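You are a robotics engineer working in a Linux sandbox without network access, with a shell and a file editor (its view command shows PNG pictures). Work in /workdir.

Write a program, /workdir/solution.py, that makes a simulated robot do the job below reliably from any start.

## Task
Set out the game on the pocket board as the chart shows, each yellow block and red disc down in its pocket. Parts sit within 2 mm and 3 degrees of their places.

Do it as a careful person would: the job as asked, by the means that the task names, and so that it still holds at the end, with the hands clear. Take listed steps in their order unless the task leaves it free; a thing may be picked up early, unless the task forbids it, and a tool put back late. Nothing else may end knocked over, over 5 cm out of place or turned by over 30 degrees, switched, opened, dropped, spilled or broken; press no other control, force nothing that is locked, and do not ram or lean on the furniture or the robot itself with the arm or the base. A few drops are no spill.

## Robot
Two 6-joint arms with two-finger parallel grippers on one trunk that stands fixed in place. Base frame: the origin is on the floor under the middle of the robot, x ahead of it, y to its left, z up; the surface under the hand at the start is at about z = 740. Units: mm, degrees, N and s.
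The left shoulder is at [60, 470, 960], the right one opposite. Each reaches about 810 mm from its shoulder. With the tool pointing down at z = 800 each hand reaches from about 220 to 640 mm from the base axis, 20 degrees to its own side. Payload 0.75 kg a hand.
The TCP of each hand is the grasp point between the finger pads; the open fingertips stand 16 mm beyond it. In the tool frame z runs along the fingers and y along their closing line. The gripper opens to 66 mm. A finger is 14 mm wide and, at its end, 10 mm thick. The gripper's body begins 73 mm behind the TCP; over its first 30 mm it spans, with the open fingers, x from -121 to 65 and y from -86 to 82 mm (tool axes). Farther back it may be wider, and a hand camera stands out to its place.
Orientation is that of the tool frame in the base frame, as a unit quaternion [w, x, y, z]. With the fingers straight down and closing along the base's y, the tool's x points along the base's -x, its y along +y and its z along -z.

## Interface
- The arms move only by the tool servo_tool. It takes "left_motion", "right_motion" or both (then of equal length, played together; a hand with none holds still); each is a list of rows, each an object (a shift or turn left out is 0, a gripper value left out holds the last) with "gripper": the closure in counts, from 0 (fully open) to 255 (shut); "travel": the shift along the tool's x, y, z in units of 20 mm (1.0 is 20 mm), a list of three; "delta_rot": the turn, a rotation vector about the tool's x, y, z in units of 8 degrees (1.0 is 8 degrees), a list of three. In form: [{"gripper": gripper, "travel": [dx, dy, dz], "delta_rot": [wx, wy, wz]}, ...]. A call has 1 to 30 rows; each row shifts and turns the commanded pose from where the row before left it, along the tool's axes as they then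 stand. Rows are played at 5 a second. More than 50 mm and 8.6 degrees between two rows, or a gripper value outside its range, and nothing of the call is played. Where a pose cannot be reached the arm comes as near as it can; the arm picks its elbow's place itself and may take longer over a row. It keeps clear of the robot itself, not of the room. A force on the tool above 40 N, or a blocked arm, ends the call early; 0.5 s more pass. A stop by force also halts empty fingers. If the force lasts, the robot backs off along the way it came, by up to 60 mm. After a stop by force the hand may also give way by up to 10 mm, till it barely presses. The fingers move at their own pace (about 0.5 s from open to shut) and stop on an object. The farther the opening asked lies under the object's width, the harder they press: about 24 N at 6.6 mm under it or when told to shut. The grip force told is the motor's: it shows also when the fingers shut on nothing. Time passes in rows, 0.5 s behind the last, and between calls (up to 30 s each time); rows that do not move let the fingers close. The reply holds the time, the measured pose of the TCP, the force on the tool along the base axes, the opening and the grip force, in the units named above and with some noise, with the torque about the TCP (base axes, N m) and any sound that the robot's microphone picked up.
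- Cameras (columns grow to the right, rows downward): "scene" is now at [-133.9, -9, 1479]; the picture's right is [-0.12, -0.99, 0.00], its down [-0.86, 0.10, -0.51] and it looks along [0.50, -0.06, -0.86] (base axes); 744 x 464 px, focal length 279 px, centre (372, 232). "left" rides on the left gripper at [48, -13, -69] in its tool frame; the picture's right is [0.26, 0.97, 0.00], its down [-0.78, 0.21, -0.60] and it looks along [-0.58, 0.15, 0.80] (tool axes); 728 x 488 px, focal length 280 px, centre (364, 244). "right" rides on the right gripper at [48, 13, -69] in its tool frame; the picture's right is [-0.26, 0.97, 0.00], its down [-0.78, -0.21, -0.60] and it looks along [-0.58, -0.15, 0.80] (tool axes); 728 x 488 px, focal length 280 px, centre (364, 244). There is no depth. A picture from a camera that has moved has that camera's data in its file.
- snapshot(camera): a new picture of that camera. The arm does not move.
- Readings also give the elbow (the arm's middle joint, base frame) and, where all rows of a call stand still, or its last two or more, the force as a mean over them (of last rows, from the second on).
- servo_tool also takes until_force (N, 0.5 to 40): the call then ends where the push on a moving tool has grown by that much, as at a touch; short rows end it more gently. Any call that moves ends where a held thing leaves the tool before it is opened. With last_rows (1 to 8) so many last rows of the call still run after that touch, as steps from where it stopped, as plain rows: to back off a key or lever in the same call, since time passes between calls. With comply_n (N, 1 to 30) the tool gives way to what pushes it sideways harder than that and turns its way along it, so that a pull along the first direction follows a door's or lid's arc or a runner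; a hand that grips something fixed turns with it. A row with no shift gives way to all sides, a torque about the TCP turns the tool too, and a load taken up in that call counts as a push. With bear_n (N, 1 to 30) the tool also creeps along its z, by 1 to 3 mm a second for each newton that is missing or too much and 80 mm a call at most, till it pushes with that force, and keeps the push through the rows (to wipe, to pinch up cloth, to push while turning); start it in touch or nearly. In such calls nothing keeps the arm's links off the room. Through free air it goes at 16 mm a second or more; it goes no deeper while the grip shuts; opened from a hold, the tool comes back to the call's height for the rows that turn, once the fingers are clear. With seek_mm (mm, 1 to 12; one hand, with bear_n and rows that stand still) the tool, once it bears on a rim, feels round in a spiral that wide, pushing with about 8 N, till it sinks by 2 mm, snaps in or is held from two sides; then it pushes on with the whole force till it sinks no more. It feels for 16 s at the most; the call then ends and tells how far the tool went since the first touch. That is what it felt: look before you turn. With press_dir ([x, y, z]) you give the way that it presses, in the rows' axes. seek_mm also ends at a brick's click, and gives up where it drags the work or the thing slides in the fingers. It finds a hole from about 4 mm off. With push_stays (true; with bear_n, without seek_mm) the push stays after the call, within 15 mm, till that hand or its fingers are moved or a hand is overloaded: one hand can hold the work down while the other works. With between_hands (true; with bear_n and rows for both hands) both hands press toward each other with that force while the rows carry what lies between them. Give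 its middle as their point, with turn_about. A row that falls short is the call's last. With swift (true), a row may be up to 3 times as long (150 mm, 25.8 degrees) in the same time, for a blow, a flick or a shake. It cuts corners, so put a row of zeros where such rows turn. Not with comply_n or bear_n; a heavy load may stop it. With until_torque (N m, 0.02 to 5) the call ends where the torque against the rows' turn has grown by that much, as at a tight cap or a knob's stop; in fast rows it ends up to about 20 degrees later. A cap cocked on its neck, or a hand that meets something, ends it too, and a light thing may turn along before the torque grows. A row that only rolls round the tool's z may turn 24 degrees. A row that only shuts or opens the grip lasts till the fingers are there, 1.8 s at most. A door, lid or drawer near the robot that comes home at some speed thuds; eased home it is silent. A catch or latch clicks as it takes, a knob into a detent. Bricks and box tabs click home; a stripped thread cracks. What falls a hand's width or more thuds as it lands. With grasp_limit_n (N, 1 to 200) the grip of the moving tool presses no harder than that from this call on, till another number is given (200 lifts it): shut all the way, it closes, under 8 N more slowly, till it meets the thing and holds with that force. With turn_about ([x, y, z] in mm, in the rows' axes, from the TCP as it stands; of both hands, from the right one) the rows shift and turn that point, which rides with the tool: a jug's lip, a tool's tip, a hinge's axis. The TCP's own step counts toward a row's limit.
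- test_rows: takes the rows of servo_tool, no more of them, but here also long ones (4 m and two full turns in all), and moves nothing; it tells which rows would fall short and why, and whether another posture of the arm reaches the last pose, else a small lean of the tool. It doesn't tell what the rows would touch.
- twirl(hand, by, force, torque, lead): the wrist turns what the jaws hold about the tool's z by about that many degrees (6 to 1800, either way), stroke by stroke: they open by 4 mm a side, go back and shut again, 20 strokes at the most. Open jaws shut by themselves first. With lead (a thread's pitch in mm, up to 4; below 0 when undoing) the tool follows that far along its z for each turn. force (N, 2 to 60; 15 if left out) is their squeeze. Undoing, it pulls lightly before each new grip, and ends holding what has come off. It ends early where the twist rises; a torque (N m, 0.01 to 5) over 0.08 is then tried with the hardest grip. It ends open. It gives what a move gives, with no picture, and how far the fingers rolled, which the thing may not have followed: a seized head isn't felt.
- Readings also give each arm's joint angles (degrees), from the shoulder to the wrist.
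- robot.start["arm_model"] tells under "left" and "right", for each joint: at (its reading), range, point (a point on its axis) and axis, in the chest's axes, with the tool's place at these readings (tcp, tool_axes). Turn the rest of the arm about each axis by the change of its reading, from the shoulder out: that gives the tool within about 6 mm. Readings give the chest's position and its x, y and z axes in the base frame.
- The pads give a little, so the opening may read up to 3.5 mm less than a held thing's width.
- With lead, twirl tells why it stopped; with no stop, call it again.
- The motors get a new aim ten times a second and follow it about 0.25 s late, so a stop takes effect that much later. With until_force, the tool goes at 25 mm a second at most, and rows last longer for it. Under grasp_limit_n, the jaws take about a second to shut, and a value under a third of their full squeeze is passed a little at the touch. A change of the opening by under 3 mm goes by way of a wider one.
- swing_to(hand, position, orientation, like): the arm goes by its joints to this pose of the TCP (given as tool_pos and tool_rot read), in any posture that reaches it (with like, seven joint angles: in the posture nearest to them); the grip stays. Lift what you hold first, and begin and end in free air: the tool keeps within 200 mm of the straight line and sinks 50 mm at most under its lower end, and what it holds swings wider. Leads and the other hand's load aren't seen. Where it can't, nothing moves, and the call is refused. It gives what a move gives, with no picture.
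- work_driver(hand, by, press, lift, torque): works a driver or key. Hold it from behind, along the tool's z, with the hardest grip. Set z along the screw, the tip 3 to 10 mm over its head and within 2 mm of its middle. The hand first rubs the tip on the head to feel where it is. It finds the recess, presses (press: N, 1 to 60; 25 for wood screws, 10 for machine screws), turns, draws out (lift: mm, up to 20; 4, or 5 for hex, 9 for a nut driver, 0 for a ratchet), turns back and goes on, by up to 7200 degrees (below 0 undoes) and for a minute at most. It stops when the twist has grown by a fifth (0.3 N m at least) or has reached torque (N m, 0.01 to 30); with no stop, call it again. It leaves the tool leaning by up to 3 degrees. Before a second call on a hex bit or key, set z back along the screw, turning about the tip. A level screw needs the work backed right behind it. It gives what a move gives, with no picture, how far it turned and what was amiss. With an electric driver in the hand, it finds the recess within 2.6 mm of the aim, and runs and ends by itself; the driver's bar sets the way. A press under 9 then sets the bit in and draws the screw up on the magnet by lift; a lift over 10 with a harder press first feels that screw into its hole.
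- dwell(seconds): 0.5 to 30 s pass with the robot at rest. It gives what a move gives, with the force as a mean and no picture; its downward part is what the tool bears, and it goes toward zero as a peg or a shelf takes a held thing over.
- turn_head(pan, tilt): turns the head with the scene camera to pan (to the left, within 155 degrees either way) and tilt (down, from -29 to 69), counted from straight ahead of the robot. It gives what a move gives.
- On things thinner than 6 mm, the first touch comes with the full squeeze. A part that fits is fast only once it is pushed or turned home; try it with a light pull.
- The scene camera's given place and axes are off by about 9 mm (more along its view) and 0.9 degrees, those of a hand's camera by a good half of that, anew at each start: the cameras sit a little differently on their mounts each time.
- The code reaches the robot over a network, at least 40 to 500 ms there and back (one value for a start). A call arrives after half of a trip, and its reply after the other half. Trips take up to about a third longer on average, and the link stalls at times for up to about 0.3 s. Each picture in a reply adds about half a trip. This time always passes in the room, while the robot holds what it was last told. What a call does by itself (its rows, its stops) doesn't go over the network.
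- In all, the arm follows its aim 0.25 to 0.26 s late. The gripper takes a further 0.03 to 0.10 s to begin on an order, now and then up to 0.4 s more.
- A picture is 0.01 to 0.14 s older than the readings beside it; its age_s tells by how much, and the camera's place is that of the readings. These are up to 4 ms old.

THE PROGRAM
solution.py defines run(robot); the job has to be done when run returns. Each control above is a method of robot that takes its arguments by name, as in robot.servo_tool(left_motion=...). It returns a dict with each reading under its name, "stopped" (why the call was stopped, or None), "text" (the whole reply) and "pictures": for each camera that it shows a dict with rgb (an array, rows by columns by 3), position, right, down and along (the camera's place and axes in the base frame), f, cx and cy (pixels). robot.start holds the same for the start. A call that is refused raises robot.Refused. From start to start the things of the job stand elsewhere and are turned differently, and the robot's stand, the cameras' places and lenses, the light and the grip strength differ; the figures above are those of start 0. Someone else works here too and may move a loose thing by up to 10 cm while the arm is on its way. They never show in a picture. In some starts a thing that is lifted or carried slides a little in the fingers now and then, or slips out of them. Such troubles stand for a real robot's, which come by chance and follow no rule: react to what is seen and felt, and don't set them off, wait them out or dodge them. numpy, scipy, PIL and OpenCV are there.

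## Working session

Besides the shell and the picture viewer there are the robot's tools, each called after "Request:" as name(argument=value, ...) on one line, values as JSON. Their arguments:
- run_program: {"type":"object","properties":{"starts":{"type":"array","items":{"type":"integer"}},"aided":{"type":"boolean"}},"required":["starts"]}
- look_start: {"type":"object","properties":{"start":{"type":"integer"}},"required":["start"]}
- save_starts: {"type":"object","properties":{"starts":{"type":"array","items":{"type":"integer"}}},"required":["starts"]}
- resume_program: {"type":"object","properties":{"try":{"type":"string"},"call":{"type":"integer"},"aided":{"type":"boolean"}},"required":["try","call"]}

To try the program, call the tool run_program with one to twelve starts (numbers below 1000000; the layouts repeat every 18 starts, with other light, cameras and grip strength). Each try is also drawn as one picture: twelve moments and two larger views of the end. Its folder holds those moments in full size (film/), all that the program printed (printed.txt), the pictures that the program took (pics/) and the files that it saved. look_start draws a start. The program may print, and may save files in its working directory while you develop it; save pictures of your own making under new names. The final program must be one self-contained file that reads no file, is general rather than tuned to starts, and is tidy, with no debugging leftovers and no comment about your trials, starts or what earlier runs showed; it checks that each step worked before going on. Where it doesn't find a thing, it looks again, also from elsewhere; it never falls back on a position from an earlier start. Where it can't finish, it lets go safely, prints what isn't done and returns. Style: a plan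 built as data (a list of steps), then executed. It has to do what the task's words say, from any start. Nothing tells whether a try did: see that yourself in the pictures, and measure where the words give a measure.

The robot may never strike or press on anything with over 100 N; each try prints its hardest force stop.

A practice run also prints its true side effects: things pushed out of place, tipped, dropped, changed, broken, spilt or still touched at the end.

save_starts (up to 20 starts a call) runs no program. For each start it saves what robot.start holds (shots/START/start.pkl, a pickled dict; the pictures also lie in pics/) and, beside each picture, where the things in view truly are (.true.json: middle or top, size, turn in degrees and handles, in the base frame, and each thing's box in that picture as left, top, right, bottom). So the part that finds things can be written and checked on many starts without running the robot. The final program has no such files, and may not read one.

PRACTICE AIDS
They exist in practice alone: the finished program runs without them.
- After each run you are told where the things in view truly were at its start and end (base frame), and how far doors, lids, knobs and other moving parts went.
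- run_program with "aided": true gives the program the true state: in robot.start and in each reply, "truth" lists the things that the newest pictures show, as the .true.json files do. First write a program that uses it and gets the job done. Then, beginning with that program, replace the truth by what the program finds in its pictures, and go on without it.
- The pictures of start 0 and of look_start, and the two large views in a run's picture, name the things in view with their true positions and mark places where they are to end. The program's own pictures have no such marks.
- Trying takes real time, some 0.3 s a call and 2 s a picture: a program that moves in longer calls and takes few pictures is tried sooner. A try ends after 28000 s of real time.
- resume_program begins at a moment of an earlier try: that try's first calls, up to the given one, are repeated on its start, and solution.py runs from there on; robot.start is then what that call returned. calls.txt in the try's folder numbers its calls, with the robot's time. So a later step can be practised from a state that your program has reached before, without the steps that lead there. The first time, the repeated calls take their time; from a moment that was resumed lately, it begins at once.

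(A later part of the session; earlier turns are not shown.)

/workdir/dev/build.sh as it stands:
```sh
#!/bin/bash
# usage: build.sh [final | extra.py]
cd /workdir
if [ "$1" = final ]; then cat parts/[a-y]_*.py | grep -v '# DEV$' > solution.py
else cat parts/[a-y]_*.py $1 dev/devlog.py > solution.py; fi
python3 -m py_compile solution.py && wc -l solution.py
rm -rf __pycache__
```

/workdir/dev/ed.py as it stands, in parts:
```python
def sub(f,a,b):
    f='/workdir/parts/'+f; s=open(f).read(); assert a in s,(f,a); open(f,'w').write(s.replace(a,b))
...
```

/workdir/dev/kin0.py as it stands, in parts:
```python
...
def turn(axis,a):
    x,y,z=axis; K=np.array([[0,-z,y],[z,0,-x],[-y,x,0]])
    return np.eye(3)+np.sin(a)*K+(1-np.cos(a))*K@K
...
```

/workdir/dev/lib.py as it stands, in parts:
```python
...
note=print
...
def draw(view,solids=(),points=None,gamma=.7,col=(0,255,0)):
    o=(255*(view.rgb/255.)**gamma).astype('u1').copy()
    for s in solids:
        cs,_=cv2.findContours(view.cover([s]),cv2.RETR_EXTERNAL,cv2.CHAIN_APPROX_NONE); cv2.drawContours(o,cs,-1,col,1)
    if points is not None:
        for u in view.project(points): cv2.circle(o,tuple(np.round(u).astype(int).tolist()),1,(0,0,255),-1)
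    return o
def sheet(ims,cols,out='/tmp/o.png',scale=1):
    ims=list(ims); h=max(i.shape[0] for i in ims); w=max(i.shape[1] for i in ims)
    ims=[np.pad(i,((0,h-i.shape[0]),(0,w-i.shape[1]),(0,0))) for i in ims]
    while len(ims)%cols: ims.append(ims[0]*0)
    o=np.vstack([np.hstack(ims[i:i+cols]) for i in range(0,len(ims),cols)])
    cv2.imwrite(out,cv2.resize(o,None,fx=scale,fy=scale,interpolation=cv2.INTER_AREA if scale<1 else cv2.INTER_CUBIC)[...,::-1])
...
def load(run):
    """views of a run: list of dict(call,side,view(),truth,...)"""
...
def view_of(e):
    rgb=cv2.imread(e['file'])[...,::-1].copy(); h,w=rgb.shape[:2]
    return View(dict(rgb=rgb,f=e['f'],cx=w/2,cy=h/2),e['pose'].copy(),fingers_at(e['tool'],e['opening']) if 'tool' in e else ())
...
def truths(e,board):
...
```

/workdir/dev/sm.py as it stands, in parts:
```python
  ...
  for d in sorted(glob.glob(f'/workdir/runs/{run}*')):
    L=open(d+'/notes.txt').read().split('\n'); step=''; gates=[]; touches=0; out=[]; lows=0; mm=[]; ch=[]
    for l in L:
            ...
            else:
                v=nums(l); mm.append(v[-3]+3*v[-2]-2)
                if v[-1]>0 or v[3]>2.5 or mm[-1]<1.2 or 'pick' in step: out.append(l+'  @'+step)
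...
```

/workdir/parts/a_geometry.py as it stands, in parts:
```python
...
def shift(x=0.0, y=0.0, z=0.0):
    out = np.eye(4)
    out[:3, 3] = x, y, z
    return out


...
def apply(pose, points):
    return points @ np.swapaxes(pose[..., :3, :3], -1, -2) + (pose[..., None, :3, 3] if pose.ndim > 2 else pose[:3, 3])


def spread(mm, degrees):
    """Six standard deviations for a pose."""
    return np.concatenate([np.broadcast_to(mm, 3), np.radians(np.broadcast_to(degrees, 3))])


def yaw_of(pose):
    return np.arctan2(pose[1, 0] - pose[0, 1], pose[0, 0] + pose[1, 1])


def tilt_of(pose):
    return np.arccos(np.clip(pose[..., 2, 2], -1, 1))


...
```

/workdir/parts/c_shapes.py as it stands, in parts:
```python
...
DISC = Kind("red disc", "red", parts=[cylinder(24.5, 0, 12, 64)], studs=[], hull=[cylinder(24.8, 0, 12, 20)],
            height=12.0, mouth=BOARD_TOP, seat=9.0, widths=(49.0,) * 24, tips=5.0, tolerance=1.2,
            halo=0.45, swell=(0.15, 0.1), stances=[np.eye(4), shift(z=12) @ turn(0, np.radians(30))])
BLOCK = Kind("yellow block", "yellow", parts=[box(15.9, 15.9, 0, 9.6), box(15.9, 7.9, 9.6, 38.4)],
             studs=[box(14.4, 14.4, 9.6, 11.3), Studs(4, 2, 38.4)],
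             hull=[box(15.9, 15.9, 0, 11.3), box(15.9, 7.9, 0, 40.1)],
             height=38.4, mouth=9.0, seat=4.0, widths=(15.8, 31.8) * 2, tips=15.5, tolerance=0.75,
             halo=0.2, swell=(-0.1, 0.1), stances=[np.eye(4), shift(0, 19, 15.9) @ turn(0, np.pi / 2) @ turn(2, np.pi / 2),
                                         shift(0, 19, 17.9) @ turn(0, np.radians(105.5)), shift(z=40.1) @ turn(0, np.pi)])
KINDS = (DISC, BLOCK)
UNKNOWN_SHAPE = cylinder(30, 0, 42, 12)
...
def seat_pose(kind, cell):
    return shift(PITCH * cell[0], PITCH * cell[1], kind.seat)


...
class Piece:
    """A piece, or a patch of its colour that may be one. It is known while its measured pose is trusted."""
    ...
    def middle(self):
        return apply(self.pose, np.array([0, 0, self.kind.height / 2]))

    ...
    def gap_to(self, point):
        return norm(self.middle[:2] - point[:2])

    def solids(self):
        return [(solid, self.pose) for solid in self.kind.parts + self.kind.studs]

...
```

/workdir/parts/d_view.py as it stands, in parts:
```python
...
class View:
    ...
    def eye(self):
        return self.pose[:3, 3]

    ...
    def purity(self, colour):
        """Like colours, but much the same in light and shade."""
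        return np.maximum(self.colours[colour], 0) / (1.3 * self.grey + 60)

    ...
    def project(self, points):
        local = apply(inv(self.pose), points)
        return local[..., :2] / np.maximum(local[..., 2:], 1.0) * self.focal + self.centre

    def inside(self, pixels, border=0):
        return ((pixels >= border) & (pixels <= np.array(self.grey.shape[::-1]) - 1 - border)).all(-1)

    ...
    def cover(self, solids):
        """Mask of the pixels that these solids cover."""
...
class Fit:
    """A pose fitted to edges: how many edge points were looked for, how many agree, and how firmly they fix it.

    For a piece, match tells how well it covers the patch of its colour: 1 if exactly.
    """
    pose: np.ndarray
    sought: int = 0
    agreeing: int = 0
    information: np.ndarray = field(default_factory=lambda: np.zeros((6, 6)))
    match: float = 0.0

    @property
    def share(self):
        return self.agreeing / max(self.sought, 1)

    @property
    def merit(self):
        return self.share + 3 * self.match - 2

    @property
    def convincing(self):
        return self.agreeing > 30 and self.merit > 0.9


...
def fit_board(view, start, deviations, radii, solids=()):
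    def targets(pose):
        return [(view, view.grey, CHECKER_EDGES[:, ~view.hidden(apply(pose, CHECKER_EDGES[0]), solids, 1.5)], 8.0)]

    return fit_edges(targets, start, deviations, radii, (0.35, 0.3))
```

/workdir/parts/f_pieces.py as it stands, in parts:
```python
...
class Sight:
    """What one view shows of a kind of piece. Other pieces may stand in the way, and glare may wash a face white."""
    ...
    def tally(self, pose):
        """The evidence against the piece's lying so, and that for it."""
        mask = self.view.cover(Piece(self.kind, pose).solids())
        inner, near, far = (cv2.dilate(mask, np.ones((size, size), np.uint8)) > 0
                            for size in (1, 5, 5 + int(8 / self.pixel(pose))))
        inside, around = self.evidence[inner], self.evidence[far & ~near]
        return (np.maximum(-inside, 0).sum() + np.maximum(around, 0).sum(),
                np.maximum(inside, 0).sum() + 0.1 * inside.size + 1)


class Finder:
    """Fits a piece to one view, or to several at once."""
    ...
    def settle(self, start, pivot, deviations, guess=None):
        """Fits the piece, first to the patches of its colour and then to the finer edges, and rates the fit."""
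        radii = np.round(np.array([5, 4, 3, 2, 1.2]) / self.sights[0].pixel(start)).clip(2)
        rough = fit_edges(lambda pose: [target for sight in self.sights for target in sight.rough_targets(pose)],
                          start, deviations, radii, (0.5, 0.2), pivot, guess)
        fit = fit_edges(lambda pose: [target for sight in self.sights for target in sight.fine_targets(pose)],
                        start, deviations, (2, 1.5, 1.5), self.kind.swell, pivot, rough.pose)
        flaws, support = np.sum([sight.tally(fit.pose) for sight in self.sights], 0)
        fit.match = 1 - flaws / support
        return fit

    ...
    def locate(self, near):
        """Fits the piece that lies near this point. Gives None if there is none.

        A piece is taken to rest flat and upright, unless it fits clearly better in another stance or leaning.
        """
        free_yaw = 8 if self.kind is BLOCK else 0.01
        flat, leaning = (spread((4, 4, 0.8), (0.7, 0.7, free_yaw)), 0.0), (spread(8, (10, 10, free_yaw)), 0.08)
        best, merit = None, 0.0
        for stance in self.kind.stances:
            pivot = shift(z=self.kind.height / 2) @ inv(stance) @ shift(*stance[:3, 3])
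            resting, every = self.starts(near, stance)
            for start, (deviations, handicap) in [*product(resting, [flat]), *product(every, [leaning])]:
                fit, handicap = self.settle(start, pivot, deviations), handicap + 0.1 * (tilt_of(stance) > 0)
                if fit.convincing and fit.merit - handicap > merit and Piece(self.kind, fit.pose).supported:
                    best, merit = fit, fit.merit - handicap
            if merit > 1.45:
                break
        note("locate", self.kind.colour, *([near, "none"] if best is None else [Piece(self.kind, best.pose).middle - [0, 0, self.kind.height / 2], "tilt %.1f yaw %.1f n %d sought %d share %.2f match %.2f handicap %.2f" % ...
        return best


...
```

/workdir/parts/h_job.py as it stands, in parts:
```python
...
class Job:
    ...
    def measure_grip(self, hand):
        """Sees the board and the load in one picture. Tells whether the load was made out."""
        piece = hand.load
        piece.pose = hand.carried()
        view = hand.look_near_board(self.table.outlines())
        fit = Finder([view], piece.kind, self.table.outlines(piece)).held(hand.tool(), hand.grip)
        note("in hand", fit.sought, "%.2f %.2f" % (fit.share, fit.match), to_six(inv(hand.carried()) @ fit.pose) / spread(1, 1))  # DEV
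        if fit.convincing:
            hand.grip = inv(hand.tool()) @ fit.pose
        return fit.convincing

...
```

```bash
cd /workdir/dev; for r in 119 123 124; do cp -al ../runs/024_start$r store/; done; python3 sm.py 024_start119 024_start123 | sed 's/np.float64//g; s/sought [0-9]* //; s/\(\.[0-9]\)[0-9]\{3,\}/\1/g; s/  */ /g' | cut -c1-150 | awk '{k=$1 $2 $3; if (k==p && $1=="locate") next; p=k; print}' | awk '!s[$0]++' | head -90; grep -B6 -A6 '^STOP' ../runs/024_start124/notes.txt | grep -v '^truth' | cut -c1-170
```

```text
== 024_start119 gates [0, 1, 2, 3, 1, 0, 4, 6, 0, 4, 2] touches 3 merit min 0.98 confirm min -1.60
 TROUBLE injected drop red [ 201.83 -135.17 59.76] 11.0 @104 insert right [62. 0.]
 TROUBLE 107 a red disc has slipped from the fingers @104 insert right [62. 0.]
 TROUBLE injected drop yellow [105.52 -50.98 53.89] 27.4 @288 insert right [ 62. -62.]
 TROUBLE 291 a yellow block has slipped from the fingers @288 insert right [ 62. -62.]
 locate yellow [165.52 -45.61 -3.07] tilt 90.1 yaw 165.8 n 2 share 0.86 match 0.97 handicap 0.10 @295 survey
 locate yellow [165.57 -45.63 -2.93] tilt 89.9 yaw 165.7 n 3 share 0.84 match 0.97 handicap 0.10 @295 survey
 locate yellow [165.49 -45.83 -2.62] tilt 90.1 yaw 165.5 n 4 share 0.86 match 0.97 handicap 0.10 @295 survey
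 aside yellow [165.49 -45.83 16.58] [(inf), (inf)] @295 survey
 TROUBLE injected drop yellow [-81.23 -61.43 58.8 ] 27.6 @455 insert right [-62. -62.]
 TROUBLE 458 a yellow block has slipped from the fingers @455 insert right [-62. -62.]
 locate yellow [165.43 -45.59 -3.27] tilt 89.9 yaw 165.6 n 2 share 0.89 match 0.96 handicap 0.10 @462 survey
 locate yellow [165.5 -45.65 -3.32] tilt 89.6 yaw 165.5 n 3 share 0.80 match 0.97 handicap 0.10 @462 survey
 locate yellow [165.51 -45.59 -3.41] tilt 89.6 yaw 165.6 n 4 share 0.72 match 0.95 handicap 0.10 @462 survey
 locate yellow [-21.39 -12.63 1.36] tilt 105.1 yaw -19.0 n 2 share 0.53 match 0.87 handicap 0.18 @462 survey
 locate yellow [-22.6 -14.2 9.84] tilt 89.3 yaw 160.4 n 3 share 0.78 match 0.96 handicap 0.18 @462 survey
 locate yellow [-22.64 -14.24 9.93] tilt 89.4 yaw 160.4 n 4 share 0.81 match 0.97 handicap 0.18 @462 survey
 aside yellow [-22.64 -14.24 29.13] [(inf), (30.7)] @462 survey
 hold 3 128 lean -17 cost 31.0 @523 pick right yellow[-29.35 -32.23] None
 confirm 154 0.14 -1.60 [ 0.47 0.09 -0.32 -0.02 0.02 -0.02] @523 pick right yellow[-29.35 -32.23] None
 TROUBLE 527 a yellow block is not where it was @523 pick right yellow[-29.35 -32.23] None
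 locate yellow [-49.41 4.35 -0.01] tilt 166.5 yaw -53.4 n 2 share 0.55 match 0.87 handicap 0.18 @531 survey
 locate yellow [-50.01 5.42 7.2 ] tilt 92.1 yaw 134.4 n 3 share 0.57 match 0.96 handicap 0.18 @531 survey
 locate yellow [-51.81 5.74 13.83] tilt 94.6 yaw -5.6 n 4 share 0.46 match 0.89 handicap 0.18 @531 survey
 aside yellow [-51.81 5.74 33.03] [(inf), (inf)] @531 survey
 aside yellow [165.51 -45.59 15.79] [(inf), (inf)] @531 survey
 553 set_down left [-125. 150.]
 aside yellow [-51.81 5.74 33.03] [(inf), (inf)] @614 survey
 aside yellow [165.51 -45.59 15.79] [(inf), (inf)] @614 survey
 locate yellow [165.75 -45.66 -3.07] tilt 89.8 yaw 165.8 n 2 share 0.83 match 0.96 handicap 0.10 @615 survey
 locate yellow [165.65 -45.83 -2.82] tilt 90.1 yaw 165.7 n 3 share 0.86 match 0.97 handicap 0.10 @615 survey
 locate yellow [165.63 -45.82 -2.79] tilt 90.1 yaw 165.7 n 4 share 0.87 match 0.97 handicap 0.10 @615 survey
 locate yellow [-49.21 2.61 8.45] tilt 104.4 yaw -8.2 n 2 share 0.43 match 0.93 handicap 0.18 @615 survey
 locate yellow [-49.64 4.9 5.47] tilt 87.5 yaw -130.3 n 3 share 0.54 match 0.90 handicap 0.18 @615 survey
 locate yellow [-48.47 4.9 8.49] tilt 87.1 yaw -123.4 n 4 share 0.35 match 0.88 handicap 0.18 @615 survey
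 aside yellow [-48.47 4.9 27.69] [(23.0), (23.8)] @615 survey
 confirm 240 0.28 0.77 [ 0.09 0.11 0.3 -0.04 -0.09 -0.04] @674 pick left yellow[-56.09 -12.7 ] None
 locate red [56.63 3.44 19.73] tilt 11.4 yaw 10.4 n 1 share 0.57 match 0.88 handicap 0.18 @674 pick left yellow[-56.09 -12.7 ] None
 TROUBLE 678 a red disc has turned up in a new place @674 pick left yellow[-56.09 -12.7 ] None
 locate yellow [165.8 -45.7 -2.99] tilt 90.0 yaw 165.9 n 2 share 0.85 match 0.95 handicap 0.10 @682 survey
 locate yellow [165.65 -45.91 -2.71] tilt 90.2 yaw 165.8 n 3 share 0.88 match 0.96 handicap 0.10 @682 survey
 locate yellow [165.66 -45.87 -2.67] tilt 90.2 yaw 165.8 n 4 share 0.87 match 0.97 handicap 0.10 @682 survey
 locate red [61.97 -1.49 9.75] tilt 12.0 yaw 0.6 n 2 share 0.82 match 0.94 handicap 0.08 @682 survey
 locate red [61.47 -0.19 10.13] tilt 6.7 yaw 0.1 n 3 share 0.76 match 0.94 handicap 0.08 @682 survey
 locate red [61.57 -0.3 9.74] tilt 7.5 yaw 0.1 n 4 share 0.71 match 0.91 handicap 0.08 @682 survey
 locate yellow [-46.83 4.1 9.53] tilt 88.9 yaw -131.5 n 2 share 0.62 match 0.94 handicap 0.18 @682 survey
 locate yellow [-48.21 4.49 8.66] tilt 88.7 yaw -125.0 n 3 share 0.52 match 0.90 handicap 0.18 @682 survey
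 locate yellow [-48.32 3.66 2.58] tilt 86.7 yaw -114.1 n 4 share 0.44 match 0.86 handicap 0.18 @682 survey
 aside yellow [-48.32 3.66 21.78] [(inf), (74.9)] @682 survey
 hold 2 137 lean 3 cost 75.2 @748 pick right yellow[-57.63 -13.09] None
 confirm 117 0.32 0.64 [ 0.02 0.09 0.09 0.07 -0.01 0.01] @748 pick right yellow[-57.63 -13.09] None
 locate red [52.35 -0.65 22.05] tilt 12.5 yaw 72.5 n 1 share 0.62 match 0.96 handicap 0.18 @748 pick right yellow[-57.63 -13.09] None
 TROUBLE 751 a red disc has turned up in a new place @748 pick right yellow[-57.63 -13.09] None
 locate yellow [165.83 -45.68 -2.93] tilt 89.9 yaw 165.9 n 2 share 0.83 match 0.96 handicap 0.10 @755 survey
 locate yellow [165.7 -45.85 -2.66] tilt 90.1 yaw 165.7 n 3 share 0.85 match 0.96 handicap 0.10 @755 survey
 locate yellow [165.69 -45.82 -2.62] tilt 90.1 yaw 165.6 n 4 share 0.85 match 0.97 handicap 0.10 @755 survey
 locate yellow [-48.74 2.47 7.98] tilt 105.1 yaw -10.1 n 2 share 0.42 match 0.93 handicap 0.18 @755 survey
 locate yellow [-49.42 5.04 5.9 ] tilt 85.2 yaw -131.0 n 3 share 0.46 match 0.90 handicap 0.18 @755 survey
 locate yellow [-51.05 4.12 14.13] tilt 102.0 yaw -22.9 n 4 share 0.34 match 0.88 handicap 0.18 @755 survey
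 locate yellow [62.39 61.14 6.85] tilt 2.3 yaw -0.1 n 2 share 0.63 match 0.97 handicap 0.08 @755 survey
 aside yellow [-51.05 4.12 33.33] [(71.0), (57.7)] @755 survey
 hold 1 48 lean 18 cost 58.2 @816 pick right yellow[-42.02 20.59] None
 confirm 213 0.19 0.78 [-0.99 0.23 -0.47 -0.03 -0.06 0.06] @816 pick right yellow[-42.02 20.59] None
 825 set_aside right
 in hand 178 0.33 0.78 [ -0.72 -16.59 3.87 -25.37 0.63 0.42] @825 set_aside right
 landing cost 56.3 tilt 104 [ 50. -131.34 18.13] @825 set_aside right
 locate yellow [ 55.75 -146.44 -6.12] tilt 105.4 yaw -178.4 n 2 share 0.96 match 0.99 handicap 0.10 @833 check right yellow[ 54.97 -129.61]
 TROUBLE 844 a yellow block does not lie as it should yet @833 check right yellow[ 54.97 -129.61]
 aside yellow [165.69 -45.82 16.58] [(inf), (inf)] @849 survey
 aside yellow [ 55.81 -146.53 13.2 ] [(inf), (55.7)] @849 survey
 hold 1 42 lean 9 cost 56.3 @850 pick right yellow[ 56.5 -165.03] None
 859 set_aside right
 landing cost 55.9 tilt 105 [ 50. -131.41 18.25] @859 set_aside right
 locate yellow [ 50.53 -150.77 -6.18] tilt 105.6 yaw -0.7 n 2 share 0.82 match 0.98 handicap 0.10 @870 check right yellow[ 50.61 -131.54]
 TROUBLE 880 a yellow block does not lie as it should yet @870 check right yellow[ 50.61 -131.54]
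 aside yellow [165.69 -45.82 16.58] [(inf), (inf)] @884 survey
 aside yellow [ 50.58 -150.83 13.08] [(inf), (22.8)] @884 survey
 895 set_aside right
 landing cost 14.7 tilt 15 [ 50.01 -154.9 4.07] @895 set_aside right
 aside yellow [165.69 -45.82 16.58] [(inf), (inf)] @915 survey
 aside yellow [165.69 -45.82 16.58] [(inf), (inf)] @956 survey
 locate red [ -0.07 -62.7 8.36] tilt 2.5 yaw 0.1 n 2 share 0.85 match 0.97 handicap 0.08 @957 survey
 locate yellow [165.54 -45.65 -3.14] tilt 90.1 yaw 165.9 n 2 share 0.88 match 0.96 handicap 0.10 @957 survey
 locate yellow [165.53 -45.69 -3.07] tilt 90.2 yaw 165.6 n 3 share 0.87 match 0.96 handicap 0.10 @957 survey
 locate yellow [165.42 -45.76 -2.98] tilt 90.4 yaw 165.5 n 4 share 0.88 match 0.97 handicap 0.10 @957 survey
 aside yellow [165.42 -45.76 16.22] [(inf), (inf)] @957 survey
== 024_start123 gates [1, 0, 1, 0, 3, 1, 4, 0, 1, 2, 4, 0, 2] touches 2 merit min 1.07 confirm min 0.93
 STOP 130 time_s: 389.9 | left_tool_pos: [301.9, 401.6, 1054.8] | left_tool_rot: [0.001, -0.056, 0.998, 0.007] | left_force: [-0.2, -0.6, -0.2] | left
 TROUBLE 130 the right arm was stopped: stopped in row 8 (right hand): the held thing left the tool; the commanded pose is now the measured one @129 i
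 locate red [ 43.05 -121.37 7.6 ] tilt 20.5 yaw -0.0 n 2 share 0.86 match 1.00 handicap 0.08 @134 survey
reach 16 [-0.44  1.61 -1.34] [-0.7  0.2  1.2]
reach 0.5 [ 0.92  1.06 -0.11] [-3.9  1.6  1.6]
reach [0.92 1.06 0.39] [-3.9  1.6  1.6]
width 48.0
-- 238 insert left [-62.  62.]
carry cost 0.4 margin 14
STOP 239 time_s: 675.7 | left_tool_pos: [421.4, 32.5, 819.8] | left_tool_rot: [0.056, 0.298, 0.953, -0.028] | left_force: [3.5, -3.8, -0.3] | left_ft_torque: [-0.02, 0.08
TROUBLE 239 the left arm was stopped: stopped in row 14 (left hand): the held thing left the tool; the commanded pose is now the measured one
-- 243 survey
survey r[-0. -1.]1.00 r[  0. -62.]1.00 y[145. 156.]1.00 y[-14. 233.]1.00 y[158.  62.]1.00 y[  27. -238.]1.00 y[  94. -230.]1.00 r[62. -0.]1.00 r[ -3. 132.]0.19
board 6 6 [ 0.  0.  0. -0. -0.  0.]
board 0 0 [0. 0. 0. 0. 0. 0.]
```

```bash
cd /workdir/dev; python3 sm.py 024_start123 | sed 's/np.float64//g; s/sought [0-9]* //; s/\(\.[0-9]\)[0-9]\{3,\}/\1/g; s/  */ /g; s/ @.*//' | cut -c1-120 | grep -v 'n [34] ' | awk '!s[$0]++' | sed -n 4,36p; grep '^truth' ../runs/024_start123/notes.txt | tail -1; tail -3 ../runs/024_start123/notes.txt | cut -c1-120;  grep '^survey' ../runs/024_start123/notes.txt | tail -1
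```

```text
 locate red [ 43.05 -121.37 7.6 ] tilt 20.5 yaw -0.0 n 2 share 0.86 match 1.00 handicap 0.08
 aside red [ 43.05 -121.34 13.67] [(11.3), (0.8)]
 193 set_aside right
 landing cost 0.4 tilt 2 [ 24.77 -200.02 0.94]
 TROUBLE injected drop red [-19.79 -73.11 65.29] 12.2
 TROUBLE 249 a red disc has slipped from the fingers
 locate red [-56.09 -91.1 13. ] tilt 2.6 yaw 0.0 n 2 share 0.80 match 0.99 handicap 0.08
 locate red [ 0.07 -61.16 9.09] tilt 0.2 yaw -0.0 n 1 share 0.68 match 0.89 handicap 0.00
 TROUBLE 302 a red disc has turned up in a new place
 locate red [-56.08 -90.91 13.02] tilt 1.2 yaw -0.0 n 2 share 0.82 match 0.99 handicap 0.08
 locate red [ -0.28 -62.17 8.33] tilt 27.9 yaw 117.6 n 2 share 0.22 match 0.95 handicap 0.18
 in hand 247 0.90 0.97 [-0.19 -0.2 -4.96 0.92 -1.11 0.01]
 locate red [ -1.51 -61.99 9.05] tilt 0.1 yaw 0.0 n 1 share 0.96 match 0.89 handicap 0.00
 TROUBLE 403 a red disc has turned up in a new place
 locate red [-56.09 -91. 13.11] tilt 2.4 yaw 0.0 n 2 share 0.75 match 0.99 handicap 0.08
 in hand 250 0.96 0.98 [-0.08 -0.37 -4.17 0.19 -0.19 0.01]
 TROUBLE injected drop yellow [ 67.77 -60.44 52.7 ] 27.2
 TROUBLE 538 a yellow block has slipped from the fingers
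 locate yellow [ 63.82 -60.16 2.28] tilt 86.0 yaw 112.7 n 2 share 0.55 match 0.91 handicap 0.18
 aside yellow [ 64.12 -61.22 27.08] [(18.7), (7.3)]
 611 set_aside right
 landing cost 4.2 tilt 6 [ -26.95 -149.86 1.74]
 TROUBLE injected drop yellow [-78.01 -71.41 57.68] 27.6
 TROUBLE 749 a yellow block has slipped from the fingers
 locate red [0.41 0.34 9.65] tilt 1.6 yaw 0.1 n 2 share 0.78 match 0.99 handicap 0.08
 locate yellow [255. -48. 19.2] none
 locate yellow [ 42. 402. 19.2] none
 locate yellow [-93. 396. 19.2] none
 locate yellow [249. -51. 19.2] none
 locate yellow [ 33. 393. 19.2] none
 locate red [-61.93 61.81 9.81] tilt 1.8 yaw 0.1 n 2 share 0.80 match 0.98 handicap 0.08
truth g(314, -13, 763, -90, 0) t(377, 50, 755, 41, 180) g(439, 112, 763, 180, 0) t(376, -12, 755, 13, 0) t(315, 112, 755, 114, 0) t(439, 50, 755, 58, 0) g(439, -12, 763, 0, 0) g(377, 112, 763, 0, 0)
locate yellow [-93.  396.   19.2] none
board 74 74 [-0.54 -0.14 -0.4   0.01  0.06  0.03]
locate yellow [-93.  396.   19.2] none
survey r[62.  1.]1.00 r[-62.  61.]1.00 y[ 1. 63.]1.00 y[61. 62.]1.00 y[-62. -62.]1.00 y[ 61. -62.]1.00 r[ -1. -62.]1.00 r[0. 0.]1.00
```

```bash
cd /workdir/dev; cat > r6.py <<'EOF'
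from lib import *
import lib; lib.note=lambda *a:None
ims=[]; P=Piece(DISC,seat_pose(DISC,(0,-1)))
E=[e for e in load('024_start123') if e['side']!='scene']
sel=[e for e in E if e['call'] in (302,403)]+[e for e in E if 306<e['call']<370 and (lambda l:norm(l[:2]/l[2]-[0,-.37/.93])<.06)(apply(inv(e['pose']),P.middle))][:2]
for e in sel:
    v=view_of(e); T=truths(e,np.array([377,50.])); others=[s for p in T for s in p.solids()]
    b=fit_board(v,np.eye(4),spread(1.5,.4),(5,3,2,2),others); v.pose=inv(b.pose)@v.pose
    s=Sight(v,DISC,others); m=v.cover(P.solids())>0
    print(e['call'],[p.middle.round() for p in T if p.gap_to(P.middle)<70],'pos %.2f neg %.2f'%(np.maximum(s.evidence[m],0).mean(),np.maximum(-s.evidence[m],0).mean()),'purity %.3f'%v.purity('red')[m].mean())
    c=np.round(v.project(P.middle)).astype(int)
    for o in draw(v,P.solids()),np.repeat(np.clip(s.evidence*127+128,0,255).astype('u1')[...,None],3,2):
        ims.append(cv2.resize(np.pad(o,((100,100),(100,100),(0,0)))[c[1]:c[1]+200,c[0]:c[0]+200],None,fx=1.3,fy=1.3))
sheet(ims,4)
EOF
OMP_NUM_THREADS=1 python3 r6.py
```

```text
302 [array([-56., -91.,  19.]), array([  0., -62.,  15.])] pos 0.00 neg 0.01 purity 0.257
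403 [array([-56., -91.,  19.]), array([ -1., -62.,  15.])] pos 0.00 neg 0.01 purity 0.170
330 [array([-56., -91.,  19.]), array([  0., -62.,  15.])] pos 0.00 neg 0.01 purity 0.427
332 [array([-56., -91.,  19.]), array([  0., -62.,  15.])] pos 0.00 neg 0.01 purity 0.413
```

View /tmp/o.png

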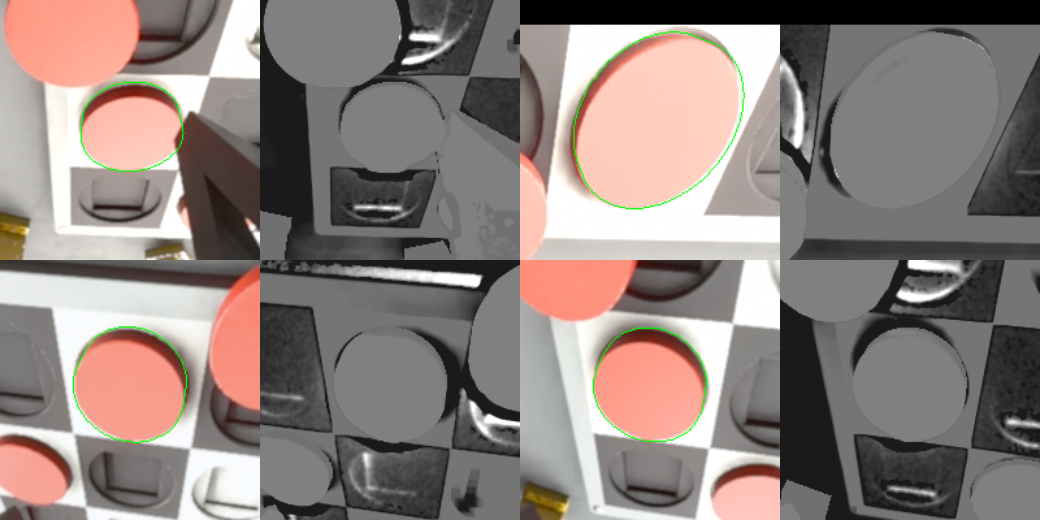

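```bash
cd /workdir/dev; cat > /tmp/e.py <<'EOF'
from ed import *
sub('d_view.py','''    For a piece, match tells how well it covers the patch of its colour: 1 if exactly.
''','''    For a piece, match tells how well it covers the patch of its colour (1 if exactly), and coloured what share of it
    shows colour that no other piece accounts for.
''')
sub('d_view.py','''    match: float = 0.0
''','''    match: float = 0.0
    coloured: float = 0.0
''')
sub('d_view.py','self.agreeing > 30 and self.merit > 0.9','self.agreeing > 30 and self.merit > 0.9 and self.coloured > 0.1')
sub('f_pieces.py','''"""The evidence against the piece's lying so, and that for it."""''','''"""The evidence against the piece's lying so, that for it, and the piece's size in pixels."""''')
sub('f_pieces.py','''        return (np.maximum(-inside, 0).sum() + np.maximum(around, 0).sum(),
                np.maximum(inside, 0).sum() + 0.1 * inside.size + 1)''','''        return np.maximum(-inside, 0).sum() + np.maximum(around, 0).sum(), np.maximum(inside, 0).sum(), inside.size + 1''')
sub('f_pieces.py','''        flaws, support = np.sum([sight.tally(fit.pose) for sight in self.sights], 0)
        fit.match = 1 - flaws / support
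''','''        flaws, support, size = np.sum([sight.tally(fit.pose) for sight in self.sights], 0)
        fit.match, fit.coloured = 1 - flaws / (support + 0.1 * size), support / size
''')
sub('f_pieces.py','''"tilt %.1f yaw %.1f n %d sought %d share %.2f match %.2f handicap %.2f" % (np.degrees(tilt_of(best.pose)), np.degrees(yaw_of(best.pose)), len(self.sights), best.sought,''','''"tilt %.1f yaw %.1f n %d col %.2f share %.2f match %.2f handicap %.2f" % (np.degrees(tilt_of(best.pose)), np.degrees(yaw_of(best.pose)), len(self.sights), best.coloured,''')
sub('h_job.py','''note("in hand", fit.sought,''','''note("in hand", "%.2f" % fit.coloured,''')
sub('c_shapes.py','''            halo=0.45, swell=(0.15, 0.1), stances=[np.eye(4), shift(z=12) @ turn(0, np.radians(30))])''','''            halo=0.45, swell=(0.15, 0.1),
            stances=[np.eye(4), shift(z=12) @ turn(0, np.radians(30)), shift(0, 6, 24.5) @ turn(0, np.pi / 2)])''')
sub('c_shapes.py','''             halo=0.2, swell=(-0.1, 0.1), stances=[np.eye(4), shift(0, 19, 15.9) @ turn(0, np.pi / 2) @ turn(2, np.pi / 2),
                                         shift(0, 19, 17.9) @ turn(0, np.radians(105.5)), shift(z=40.1) @ turn(0, np.pi)])''','''             halo=0.2, swell=(-0.1, 0.1),
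             stances=[np.eye(4), shift(0, 19, 15.9) @ turn(0, np.pi / 2) @ turn(2, np.pi / 2),
                      shift(0, 19, 17.9) @ turn(0, np.radians(105.5)), shift(z=40.1) @ turn(0, np.pi)])''')
EOF
PYTHONPATH=. python3 /tmp/e.py; cat > r7.py <<'EOF'
from lib import *
import lib; lib.note=lambda *a:None
# share of own colour of true pieces in single close views, and the duplicate case
for run,B in (('024_start119',(427,-100)),('024_start123',(377,50)),('023_start121',(427,0))):
    C={DISC:[],BLOCK:[]}
    for e in [e for e in load(run) if e['side']!='scene'][12::3]:
        v=view_of(e); T=truths(e,np.array(B,float)); T=[p for p in T if p.tilt<3]
        for p in T:
            l=apply(inv(e['pose']),p.middle)
            if norm(l[:2]/l[2]-[0,-.37/.93])<.06 or (norm(p.middle-e['tool'][:3,3])<30 and e['opening']<52):
                t=Sight(v,p.kind,[s for q in T if q is not p for s in q.solids()]).tally(p.pose); C[p.kind].append(t[1]/t[2])
    print(run,*[(k.colour,len(c),np.percentile(c,[0,5,50]).round(2)) for k,c in C.items()])
for e in load('024_start123'):
    if e['call'] in (302,403):
        v=view_of(e); T=truths(e,np.array([377,50.])); others=[s for p in T for s in p.solids()]
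        b=fit_board(v,np.eye(4),spread(1.5,.4),(5,3,2,2),others); v.pose=inv(b.pose)@v.pose
        print(Finder([v],DISC,others).locate(np.array([0,-40,6.])))
EOF
OMP_NUM_THREADS=1 python3 r7.py; sed -i 's/v=nums(l); mm.append/v=nums(l); cols.append(v[-4]); mm.append/; s/gates=\[\]; touches=0/gates=[]; cols=[]; touches=0/; s/,.confirm min %.2f.%min(ch+\[9\]))/,"confirm min %.2f col min %.2f"%(min(ch+[9]),min(cols+[9])))/' sm.py; ./build.sh
```

```text
024_start119 ('red', 25, array([0.85, 0.86, 0.93])) ('yellow', 36, array([0.42, 0.44, 0.8 ]))
024_start123 ('red', 21, array([0.81, 0.83, 0.89])) ('yellow', 41, array([0.55, 0.58, 0.87]))
023_start121 ('red', 22, array([0.11, 0.11, 0.9 ])) ('yellow', 17, array([0.23, 0.44, 0.82]))
None
None
1670 solution.py
```

```bash
cd /workdir; ls; ls dev parts; cat dev/build.sh; wc -l parts/*.py solution.py
```

```text
dev
parts
pics
runs
shots
show.py
solution.py
start0
dev:
build.sh
cal6.pkl
cases.pkl
devlog.py
e2.pkl
e2.py
ed.py
eh.py
ev.pkl
ev.py
h1.py
inject.py
kin0.py
layouts.pkl
lib.py
mkset.py
mont.py
old
ortho.py
plot.py
probe_lib.py
r1.py
r2.py
r3.py
r4.py
r5.py
r6.py
r7.py
s2.py
sh.py
sm.py
store
t1.py
t10.py
t2.py
t3.py
t4.py
t5.py
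t6.py
t7.py
t8.py
t9.py
top.pkl
u1.py
u2.py
u3.py
u4.py
u5.py
u6.py
u7.py
v0.py
w1.py
w2.py
w3.py
w4.py
w5.py
w6.py
x1.py
x2.py
x3.py
x4.py
y1.py
y10.py
y2.py
y3.py
y4.py
y5.py
y6.py
y7.py
y8.py
y9.py
z1.py
z2.py
z3.py
zoom.py

parts:
a_geometry.py
b_arm.py
c_shapes.py
d_view.py
e_calib.py
f_pieces.py
g_table.py
h_job.py
#!/bin/bash
# usage: build.sh [final | extra.py]
cd /workdir
if [ "$1" = final ]; then cat parts/[a-y]_*.py | grep -v '# DEV$' > solution.py
else cat parts/[a-y]_*.py $1 dev/devlog.py > solution.py; fi
python3 -m py_compile solution.py && wc -l solution.py
rm -rf __pycache__
    92 parts/a_geometry.py
   171 parts/b_arm.py
   183 parts/c_shapes.py
   201 parts/d_view.py
   111 parts/e_calib.py
   199 parts/f_pieces.py
   281 parts/g_table.py
   375 parts/h_job.py
  1670 solution.py
  3283 total
```

```bash
cd /workdir; cat parts/a_*.py parts/b_*.py
```

```text
"""Sets out the game on the pocket board as the chart shows.

Everything is reckoned in the board's frame: the origin lies on the table under the board's middle, x points
away from the robot, z up. Lengths are in mm, angles in radians unless a name or a call says degrees.
"""
from dataclasses import dataclass, field, replace
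from functools import cached_property
from itertools import product

import cv2
import numpy as np
from numpy.linalg import inv, norm
from scipy.ndimage import maximum_filter
from scipy.optimize import least_squares, linear_sum_assignment
from scipy.spatial import ConvexHull
from scipy.spatial.transform import Rotation

TABLE_HEIGHT = 740.0
PITCH = 62.0
BOARD_HALF = 104.0
BOARD_TOP = 13.0
CELLS = list(product((-1, 0, 1), repeat=2))
ROWS = {-1: "near", 0: "middle", 1: "far"}
COLUMNS = {-1: "right", 0: "middle", 1: "left"}
FULL_OPENING = 66.0


class Trouble(Exception):
    """A step did not work out; the table has to be looked over again."""


# ---------------------------------------------------------------- poses

def turn(axis, angle):
    """Poses that turn about axis 0, 1 or 2; angle may be an array."""
    angle = np.asarray(angle, float)
    out = np.tile(np.eye(4), angle.shape + (1, 1))
    i, j = (axis + 1) % 3, (axis + 2) % 3
    out[..., i, i] = out[..., j, j] = np.cos(angle)
    out[..., j, i] = np.sin(angle)
    out[..., i, j] = -np.sin(angle)
    return out


def shift(x=0.0, y=0.0, z=0.0):
    out = np.eye(4)
    out[:3, 3] = x, y, z
    return out


def to_pose(six):
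    """Pose from a shift and a rotation vector."""
    out = shift(*six[:3])
    out[:3, :3] = cv2.Rodrigues(np.asarray(six[3:6], float))[0]
    return out


def to_six(pose):
    return np.concatenate([pose[..., :3, 3], Rotation.from_matrix(pose[..., :3, :3]).as_rotvec()], -1)


def apply(pose, points):
    return points @ np.swapaxes(pose[..., :3, :3], -1, -2) + (pose[..., None, :3, 3] if pose.ndim > 2 else pose[:3, 3])


def spread(mm, degrees):
    """Six standard deviations for a pose."""
    return np.concatenate([np.broadcast_to(mm, 3), np.radians(np.broadcast_to(degrees, 3))])


def yaw_of(pose):
    return np.arctan2(pose[1, 0] - pose[0, 1], pose[0, 0] + pose[1, 1])


def tilt_of(pose):
    return np.arccos(np.clip(pose[..., 2, 2], -1, 1))


def unit(vectors):
    return vectors / norm(vectors, axis=-1, keepdims=True)


def wrapped(angle, period):
    return (angle + period / 2) % period - period / 2


def camera_pose(picture):
    """The camera's pose in the base frame, as the robot gives it."""
    out = shift(*picture["position"])
    out[:3, :3] = Rotation.from_matrix(np.stack([picture[k] for k in ("right", "down", "along")], 1)).as_matrix()
    return out


# ---------------------------------------------------------------- arms

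class Chain:
    """Kinematics of an arm: waist, shoulder, elbow, forearm roll, wrist pitch, wrist roll."""

    JOINTS = [0, 1, 3, 4, 5, 6]

    def __init__(self, start, side):
        model = start["arm_model"][side]
        shoulder, elbow, wrist = np.array(model["point"])[[1, 3, 5]]
        self.side = side
        self.shoulder = shoulder + np.round(start["chest position"])
        self.upper, self.fore, self.hand = norm(elbow - shoulder), norm(wrist - elbow), norm(model["tcp"] - wrist)
        self.kink = np.arccos((elbow - shoulder)[2] / self.upper) - np.radians(model["at"][1])
        mirror = np.sign(model["axis"][0][2])
        self.signs = np.array([mirror, 1, 1, mirror, 1, mirror])
        self.low, self.high = np.radians(model["range"])[self.JOINTS].T
        self.low[2] = self.kink + np.radians(14)
        self.low[3], self.high[3], self.low[4] = np.radians([-85, 85, 7])

    def forward(self, q):
        q = np.moveaxis(q, -1, 0)
        return (shift(*self.shoulder) @ turn(2, q[0]) @ turn(1, q[1] + self.kink) @ shift(z=self.upper)
                @ turn(1, q[2] - self.kink) @ shift(z=self.fore)
                @ turn(2, q[3]) @ turn(1, q[4]) @ turn(2, q[5]) @ shift(z=self.hand))

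    def inverse(self, pose):
        x, y, z = np.moveaxis(pose[..., :3, 3] - self.hand * pose[..., :3, 2] - self.shoulder, -1, 0)
        a, b = self.upper, self.fore
        waist = np.arctan2(y, x)
        bend = np.arccos(np.clip((x * x + y * y + z * z - a * a - b * b) / (2 * a * b), -1, 1))
        upper = np.arctan2(np.hypot(x, y), z) - np.arctan2(b * np.sin(bend), a + b * np.cos(bend))
        m = turn(1, -upper - bend) @ turn(2, -waist) @ pose
        return np.stack([waist, upper - self.kink, bend + self.kink, np.arctan2(m[..., 1, 2], m[..., 0, 2]),
                         np.arccos(np.clip(m[..., 2, 2], -1, 1)), np.arctan2(m[..., 2, 1], -m[..., 2, 0])], -1)

    def margin(self, q):
        """Degrees that are left to the nearest joint limit."""
        return np.degrees(np.minimum(q - self.low, self.high - q).min(-1))

    def radius(self, q):
        return self.upper * np.sin(q[1] + self.kink) + self.fore * np.sin(q[1] + q[2])

    def measured(self, reply):
        """Joint angles that agree best with both the joint readings and the tool's pose reading."""
        q = np.radians(reply[self.side + "_joint angles"])[self.JOINTS] * self.signs
        read = shift(*reply[self.side + "_tool_pos"])
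        read[:3, :3] = Rotation.from_quat(np.roll(reply[self.side + "_tool_rot"], -1)).as_matrix()
        errors = to_six(inv(read) @ self.forward(q + 1e-4 * np.eye(7, 6))) / spread(0.08, 0.045)
        slopes = np.vstack([(errors[:6] - errors[6]).T / 1e-4, np.eye(6) / np.radians(0.04)])
        return q - np.linalg.lstsq(slopes, np.r_[errors[6], np.zeros(6)], rcond=None)[0]


class Arm:
    """One arm, driven in the board's frame.

    The joints sag, and they stick until the command leads them by some tenths of a degree. That lead is added to
    every command, and what is left over after a free move is learnt.
    """

    SAG = np.radians([[0, -0.6, 0.3, 0, -0.365, 0], [0, -1.95, 1.9, 0, -1.03, 0]])
    FRICTION = np.radians([[0.17, 0.75, 0.35, 0.2, 0.22, 0.3], [0.3, 0.9, 0, 0, 0, 0]])

    def __init__(self, robot, side):
        self.robot, self.side = robot, side
        self.chain = Chain(robot.start, side)
        self.read(robot.start)
        self.aim = self.q.copy()
        self.drift = np.zeros(6)
        self.closure = 0
        self.base = shift(z=-TABLE_HEIGHT)
        self.offsets = np.zeros(6)
        self.local = np.eye(4)

    def read(self, reply):
        self.q = self.chain.measured(reply)
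        self.readings = reply[self.side + "_joint angles"]
        self.opening = reply[self.side + "_gripper_width"]
        self.force = np.array(reply[self.side + "_force"])
        return reply

    def tool(self, q=None):
        return self.local @ self.base @ self.chain.forward((self.q if q is None else q) + self.offsets)

    def joints(self, pose):
        return self.chain.inverse(inv(self.local @ self.base) @ pose) - self.offsets

    def margin(self, pose):
        return self.chain.margin(self.joints(pose))

    def lead(self, q, way):
        terms = np.array([1, self.chain.radius(q) / 500 - 1])
        return terms @ self.SAG + self.drift + way * np.maximum(terms @ self.FRICTION, 0.5 * self.FRICTION[0])

    def play(self, aims):
        """Sends the command through these joint angles."""
        rows = []
        for aim in aims:
            step = to_six(inv(self.chain.forward(self.aim)) @ self.chain.forward(aim))
            count = int(max(norm(step[:3]) / 40, np.degrees(norm(step[3:])) / 7.5)) + 1
            poses = self.chain.forward(np.linspace(self.aim, aim, count + 1))
            for step in to_six(inv(poses[:-1]) @ poses[1:]):
                rows.append({"gripper": self.closure, "travel": (step[:3] / 20).tolist(),
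                             "delta_rot": (np.degrees(step[3:]) / 8).tolist()})
            self.aim = aim
        for first in range(0, len(rows), 30):
            reply = self.read(self.robot.servo_tool(**{self.side + "_motion": rows[first:first + 30]}))
            if reply["stopped"]:
                self.aim, self.drift = self.q.copy(), np.zeros(6)
                raise Trouble(f"the {self.side} arm was stopped: {reply['stopped']}")

    def follow(self, path, free=True):
        """Takes the joints through these angles. A joint that is to stay where it is keeps its command."""
        aims, last, way, run = [], self.q, np.zeros(6), np.zeros(6)
        for q in path:
            step = np.where(abs(q - last) > np.radians(0.05), q - last, 0)
            run = np.where(step * way < 0, 0, run) + abs(step)
            way, last = np.where(step != 0, np.sign(step), way), last + step
            aims.append(np.where(way != 0, last + self.lead(q, way), self.aim))
        self.play(aims + aims[-1:])
        MOVES.append((self.side, free, self.aim, self.q, way, run, self.drift.copy(), path[-1]))  # DEV
        if free:
            lead = self.aim - self.q
            beyond = lead - np.clip(lead, self.lead(self.q, -1), self.lead(self.q, 1))
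            self.drift += 0.5 * np.where(run > np.radians(0.4), lead - self.lead(self.q, way), beyond)
            if abs(self.drift).max() > np.radians(3):
                raise Trouble(f"the {self.side} arm does not follow its command")

    def line(self, start, goal, step):
        """Joint angles that take the tool along a straight line, easing in and out."""
        first, last = self.joints(start), self.joints(goal)
        count = int(max(norm(goal[:3, 3] - start[:3, 3]) / step, np.degrees(abs(last - first).max()) / 5.5) * 1.25) + 2
        share = np.linspace(0, 1, count + 1)[1:, None]
        share = 0.5 * share + 0.25 * (1 - np.cos(np.pi * share))
        plain = first + share * (last - first)
        poses = self.tool(plain)
        poses[:, :3, 3] = start[:3, 3] + share * (goal[:3, 3] - start[:3, 3])
        path = self.joints(poses)
        usable = (self.chain.margin(path) > 0) & (abs(path - plain).max(1) < 1)
        return np.where(usable[:, None], path, plain)

    def move(self, goal, step=25.0, free=True):
        if self.margin(goal) < min(self.chain.margin(self.q), 0) - 3:
            raise Trouble(f"the {self.side} arm cannot reach a pose")
        self.follow(self.line(self.tool(), goal, step), free)

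    def nudge(self, by):
        """Shifts the command alone, for small steps and for pushing against something."""
        end = self.aim + self.joints(shift(*by) @ self.tool()) - self.q
        self.play(np.linspace(self.aim, end, 4)[1:])

    def relax(self):
        """Takes the command back to where the arm stands, so that it pushes no more."""
        end = self.q + np.clip(self.aim - self.q, self.lead(self.q, -0.4), self.lead(self.q, 0.4))
        self.play(np.linspace(self.aim, end, 4)[1:])

    def reset_command(self):
        """Rows only shift the robot's command, and a stop shifts it unseen. This sets it to a known pose again."""
        aim = self.q + self.lead(self.q, 0) - self.drift
        pose = self.chain.forward(aim)
        self.read(self.robot.swing_to(hand=self.side, position=pose[:3, 3].tolist(), like=list(self.readings),
                                      orientation=np.roll(Rotation.from_matrix(pose[:3, :3]).as_quat(), 1).tolist()))
        self.aim, self.drift = aim, np.zeros(6)

    def set_opening(self, width):
        closure = int(round(255 * np.clip(1 - width / FULL_OPENING, 0, 1)))
        if closure != self.closure:
            self.closure = closure
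            self.play([self.aim] * 4)
```

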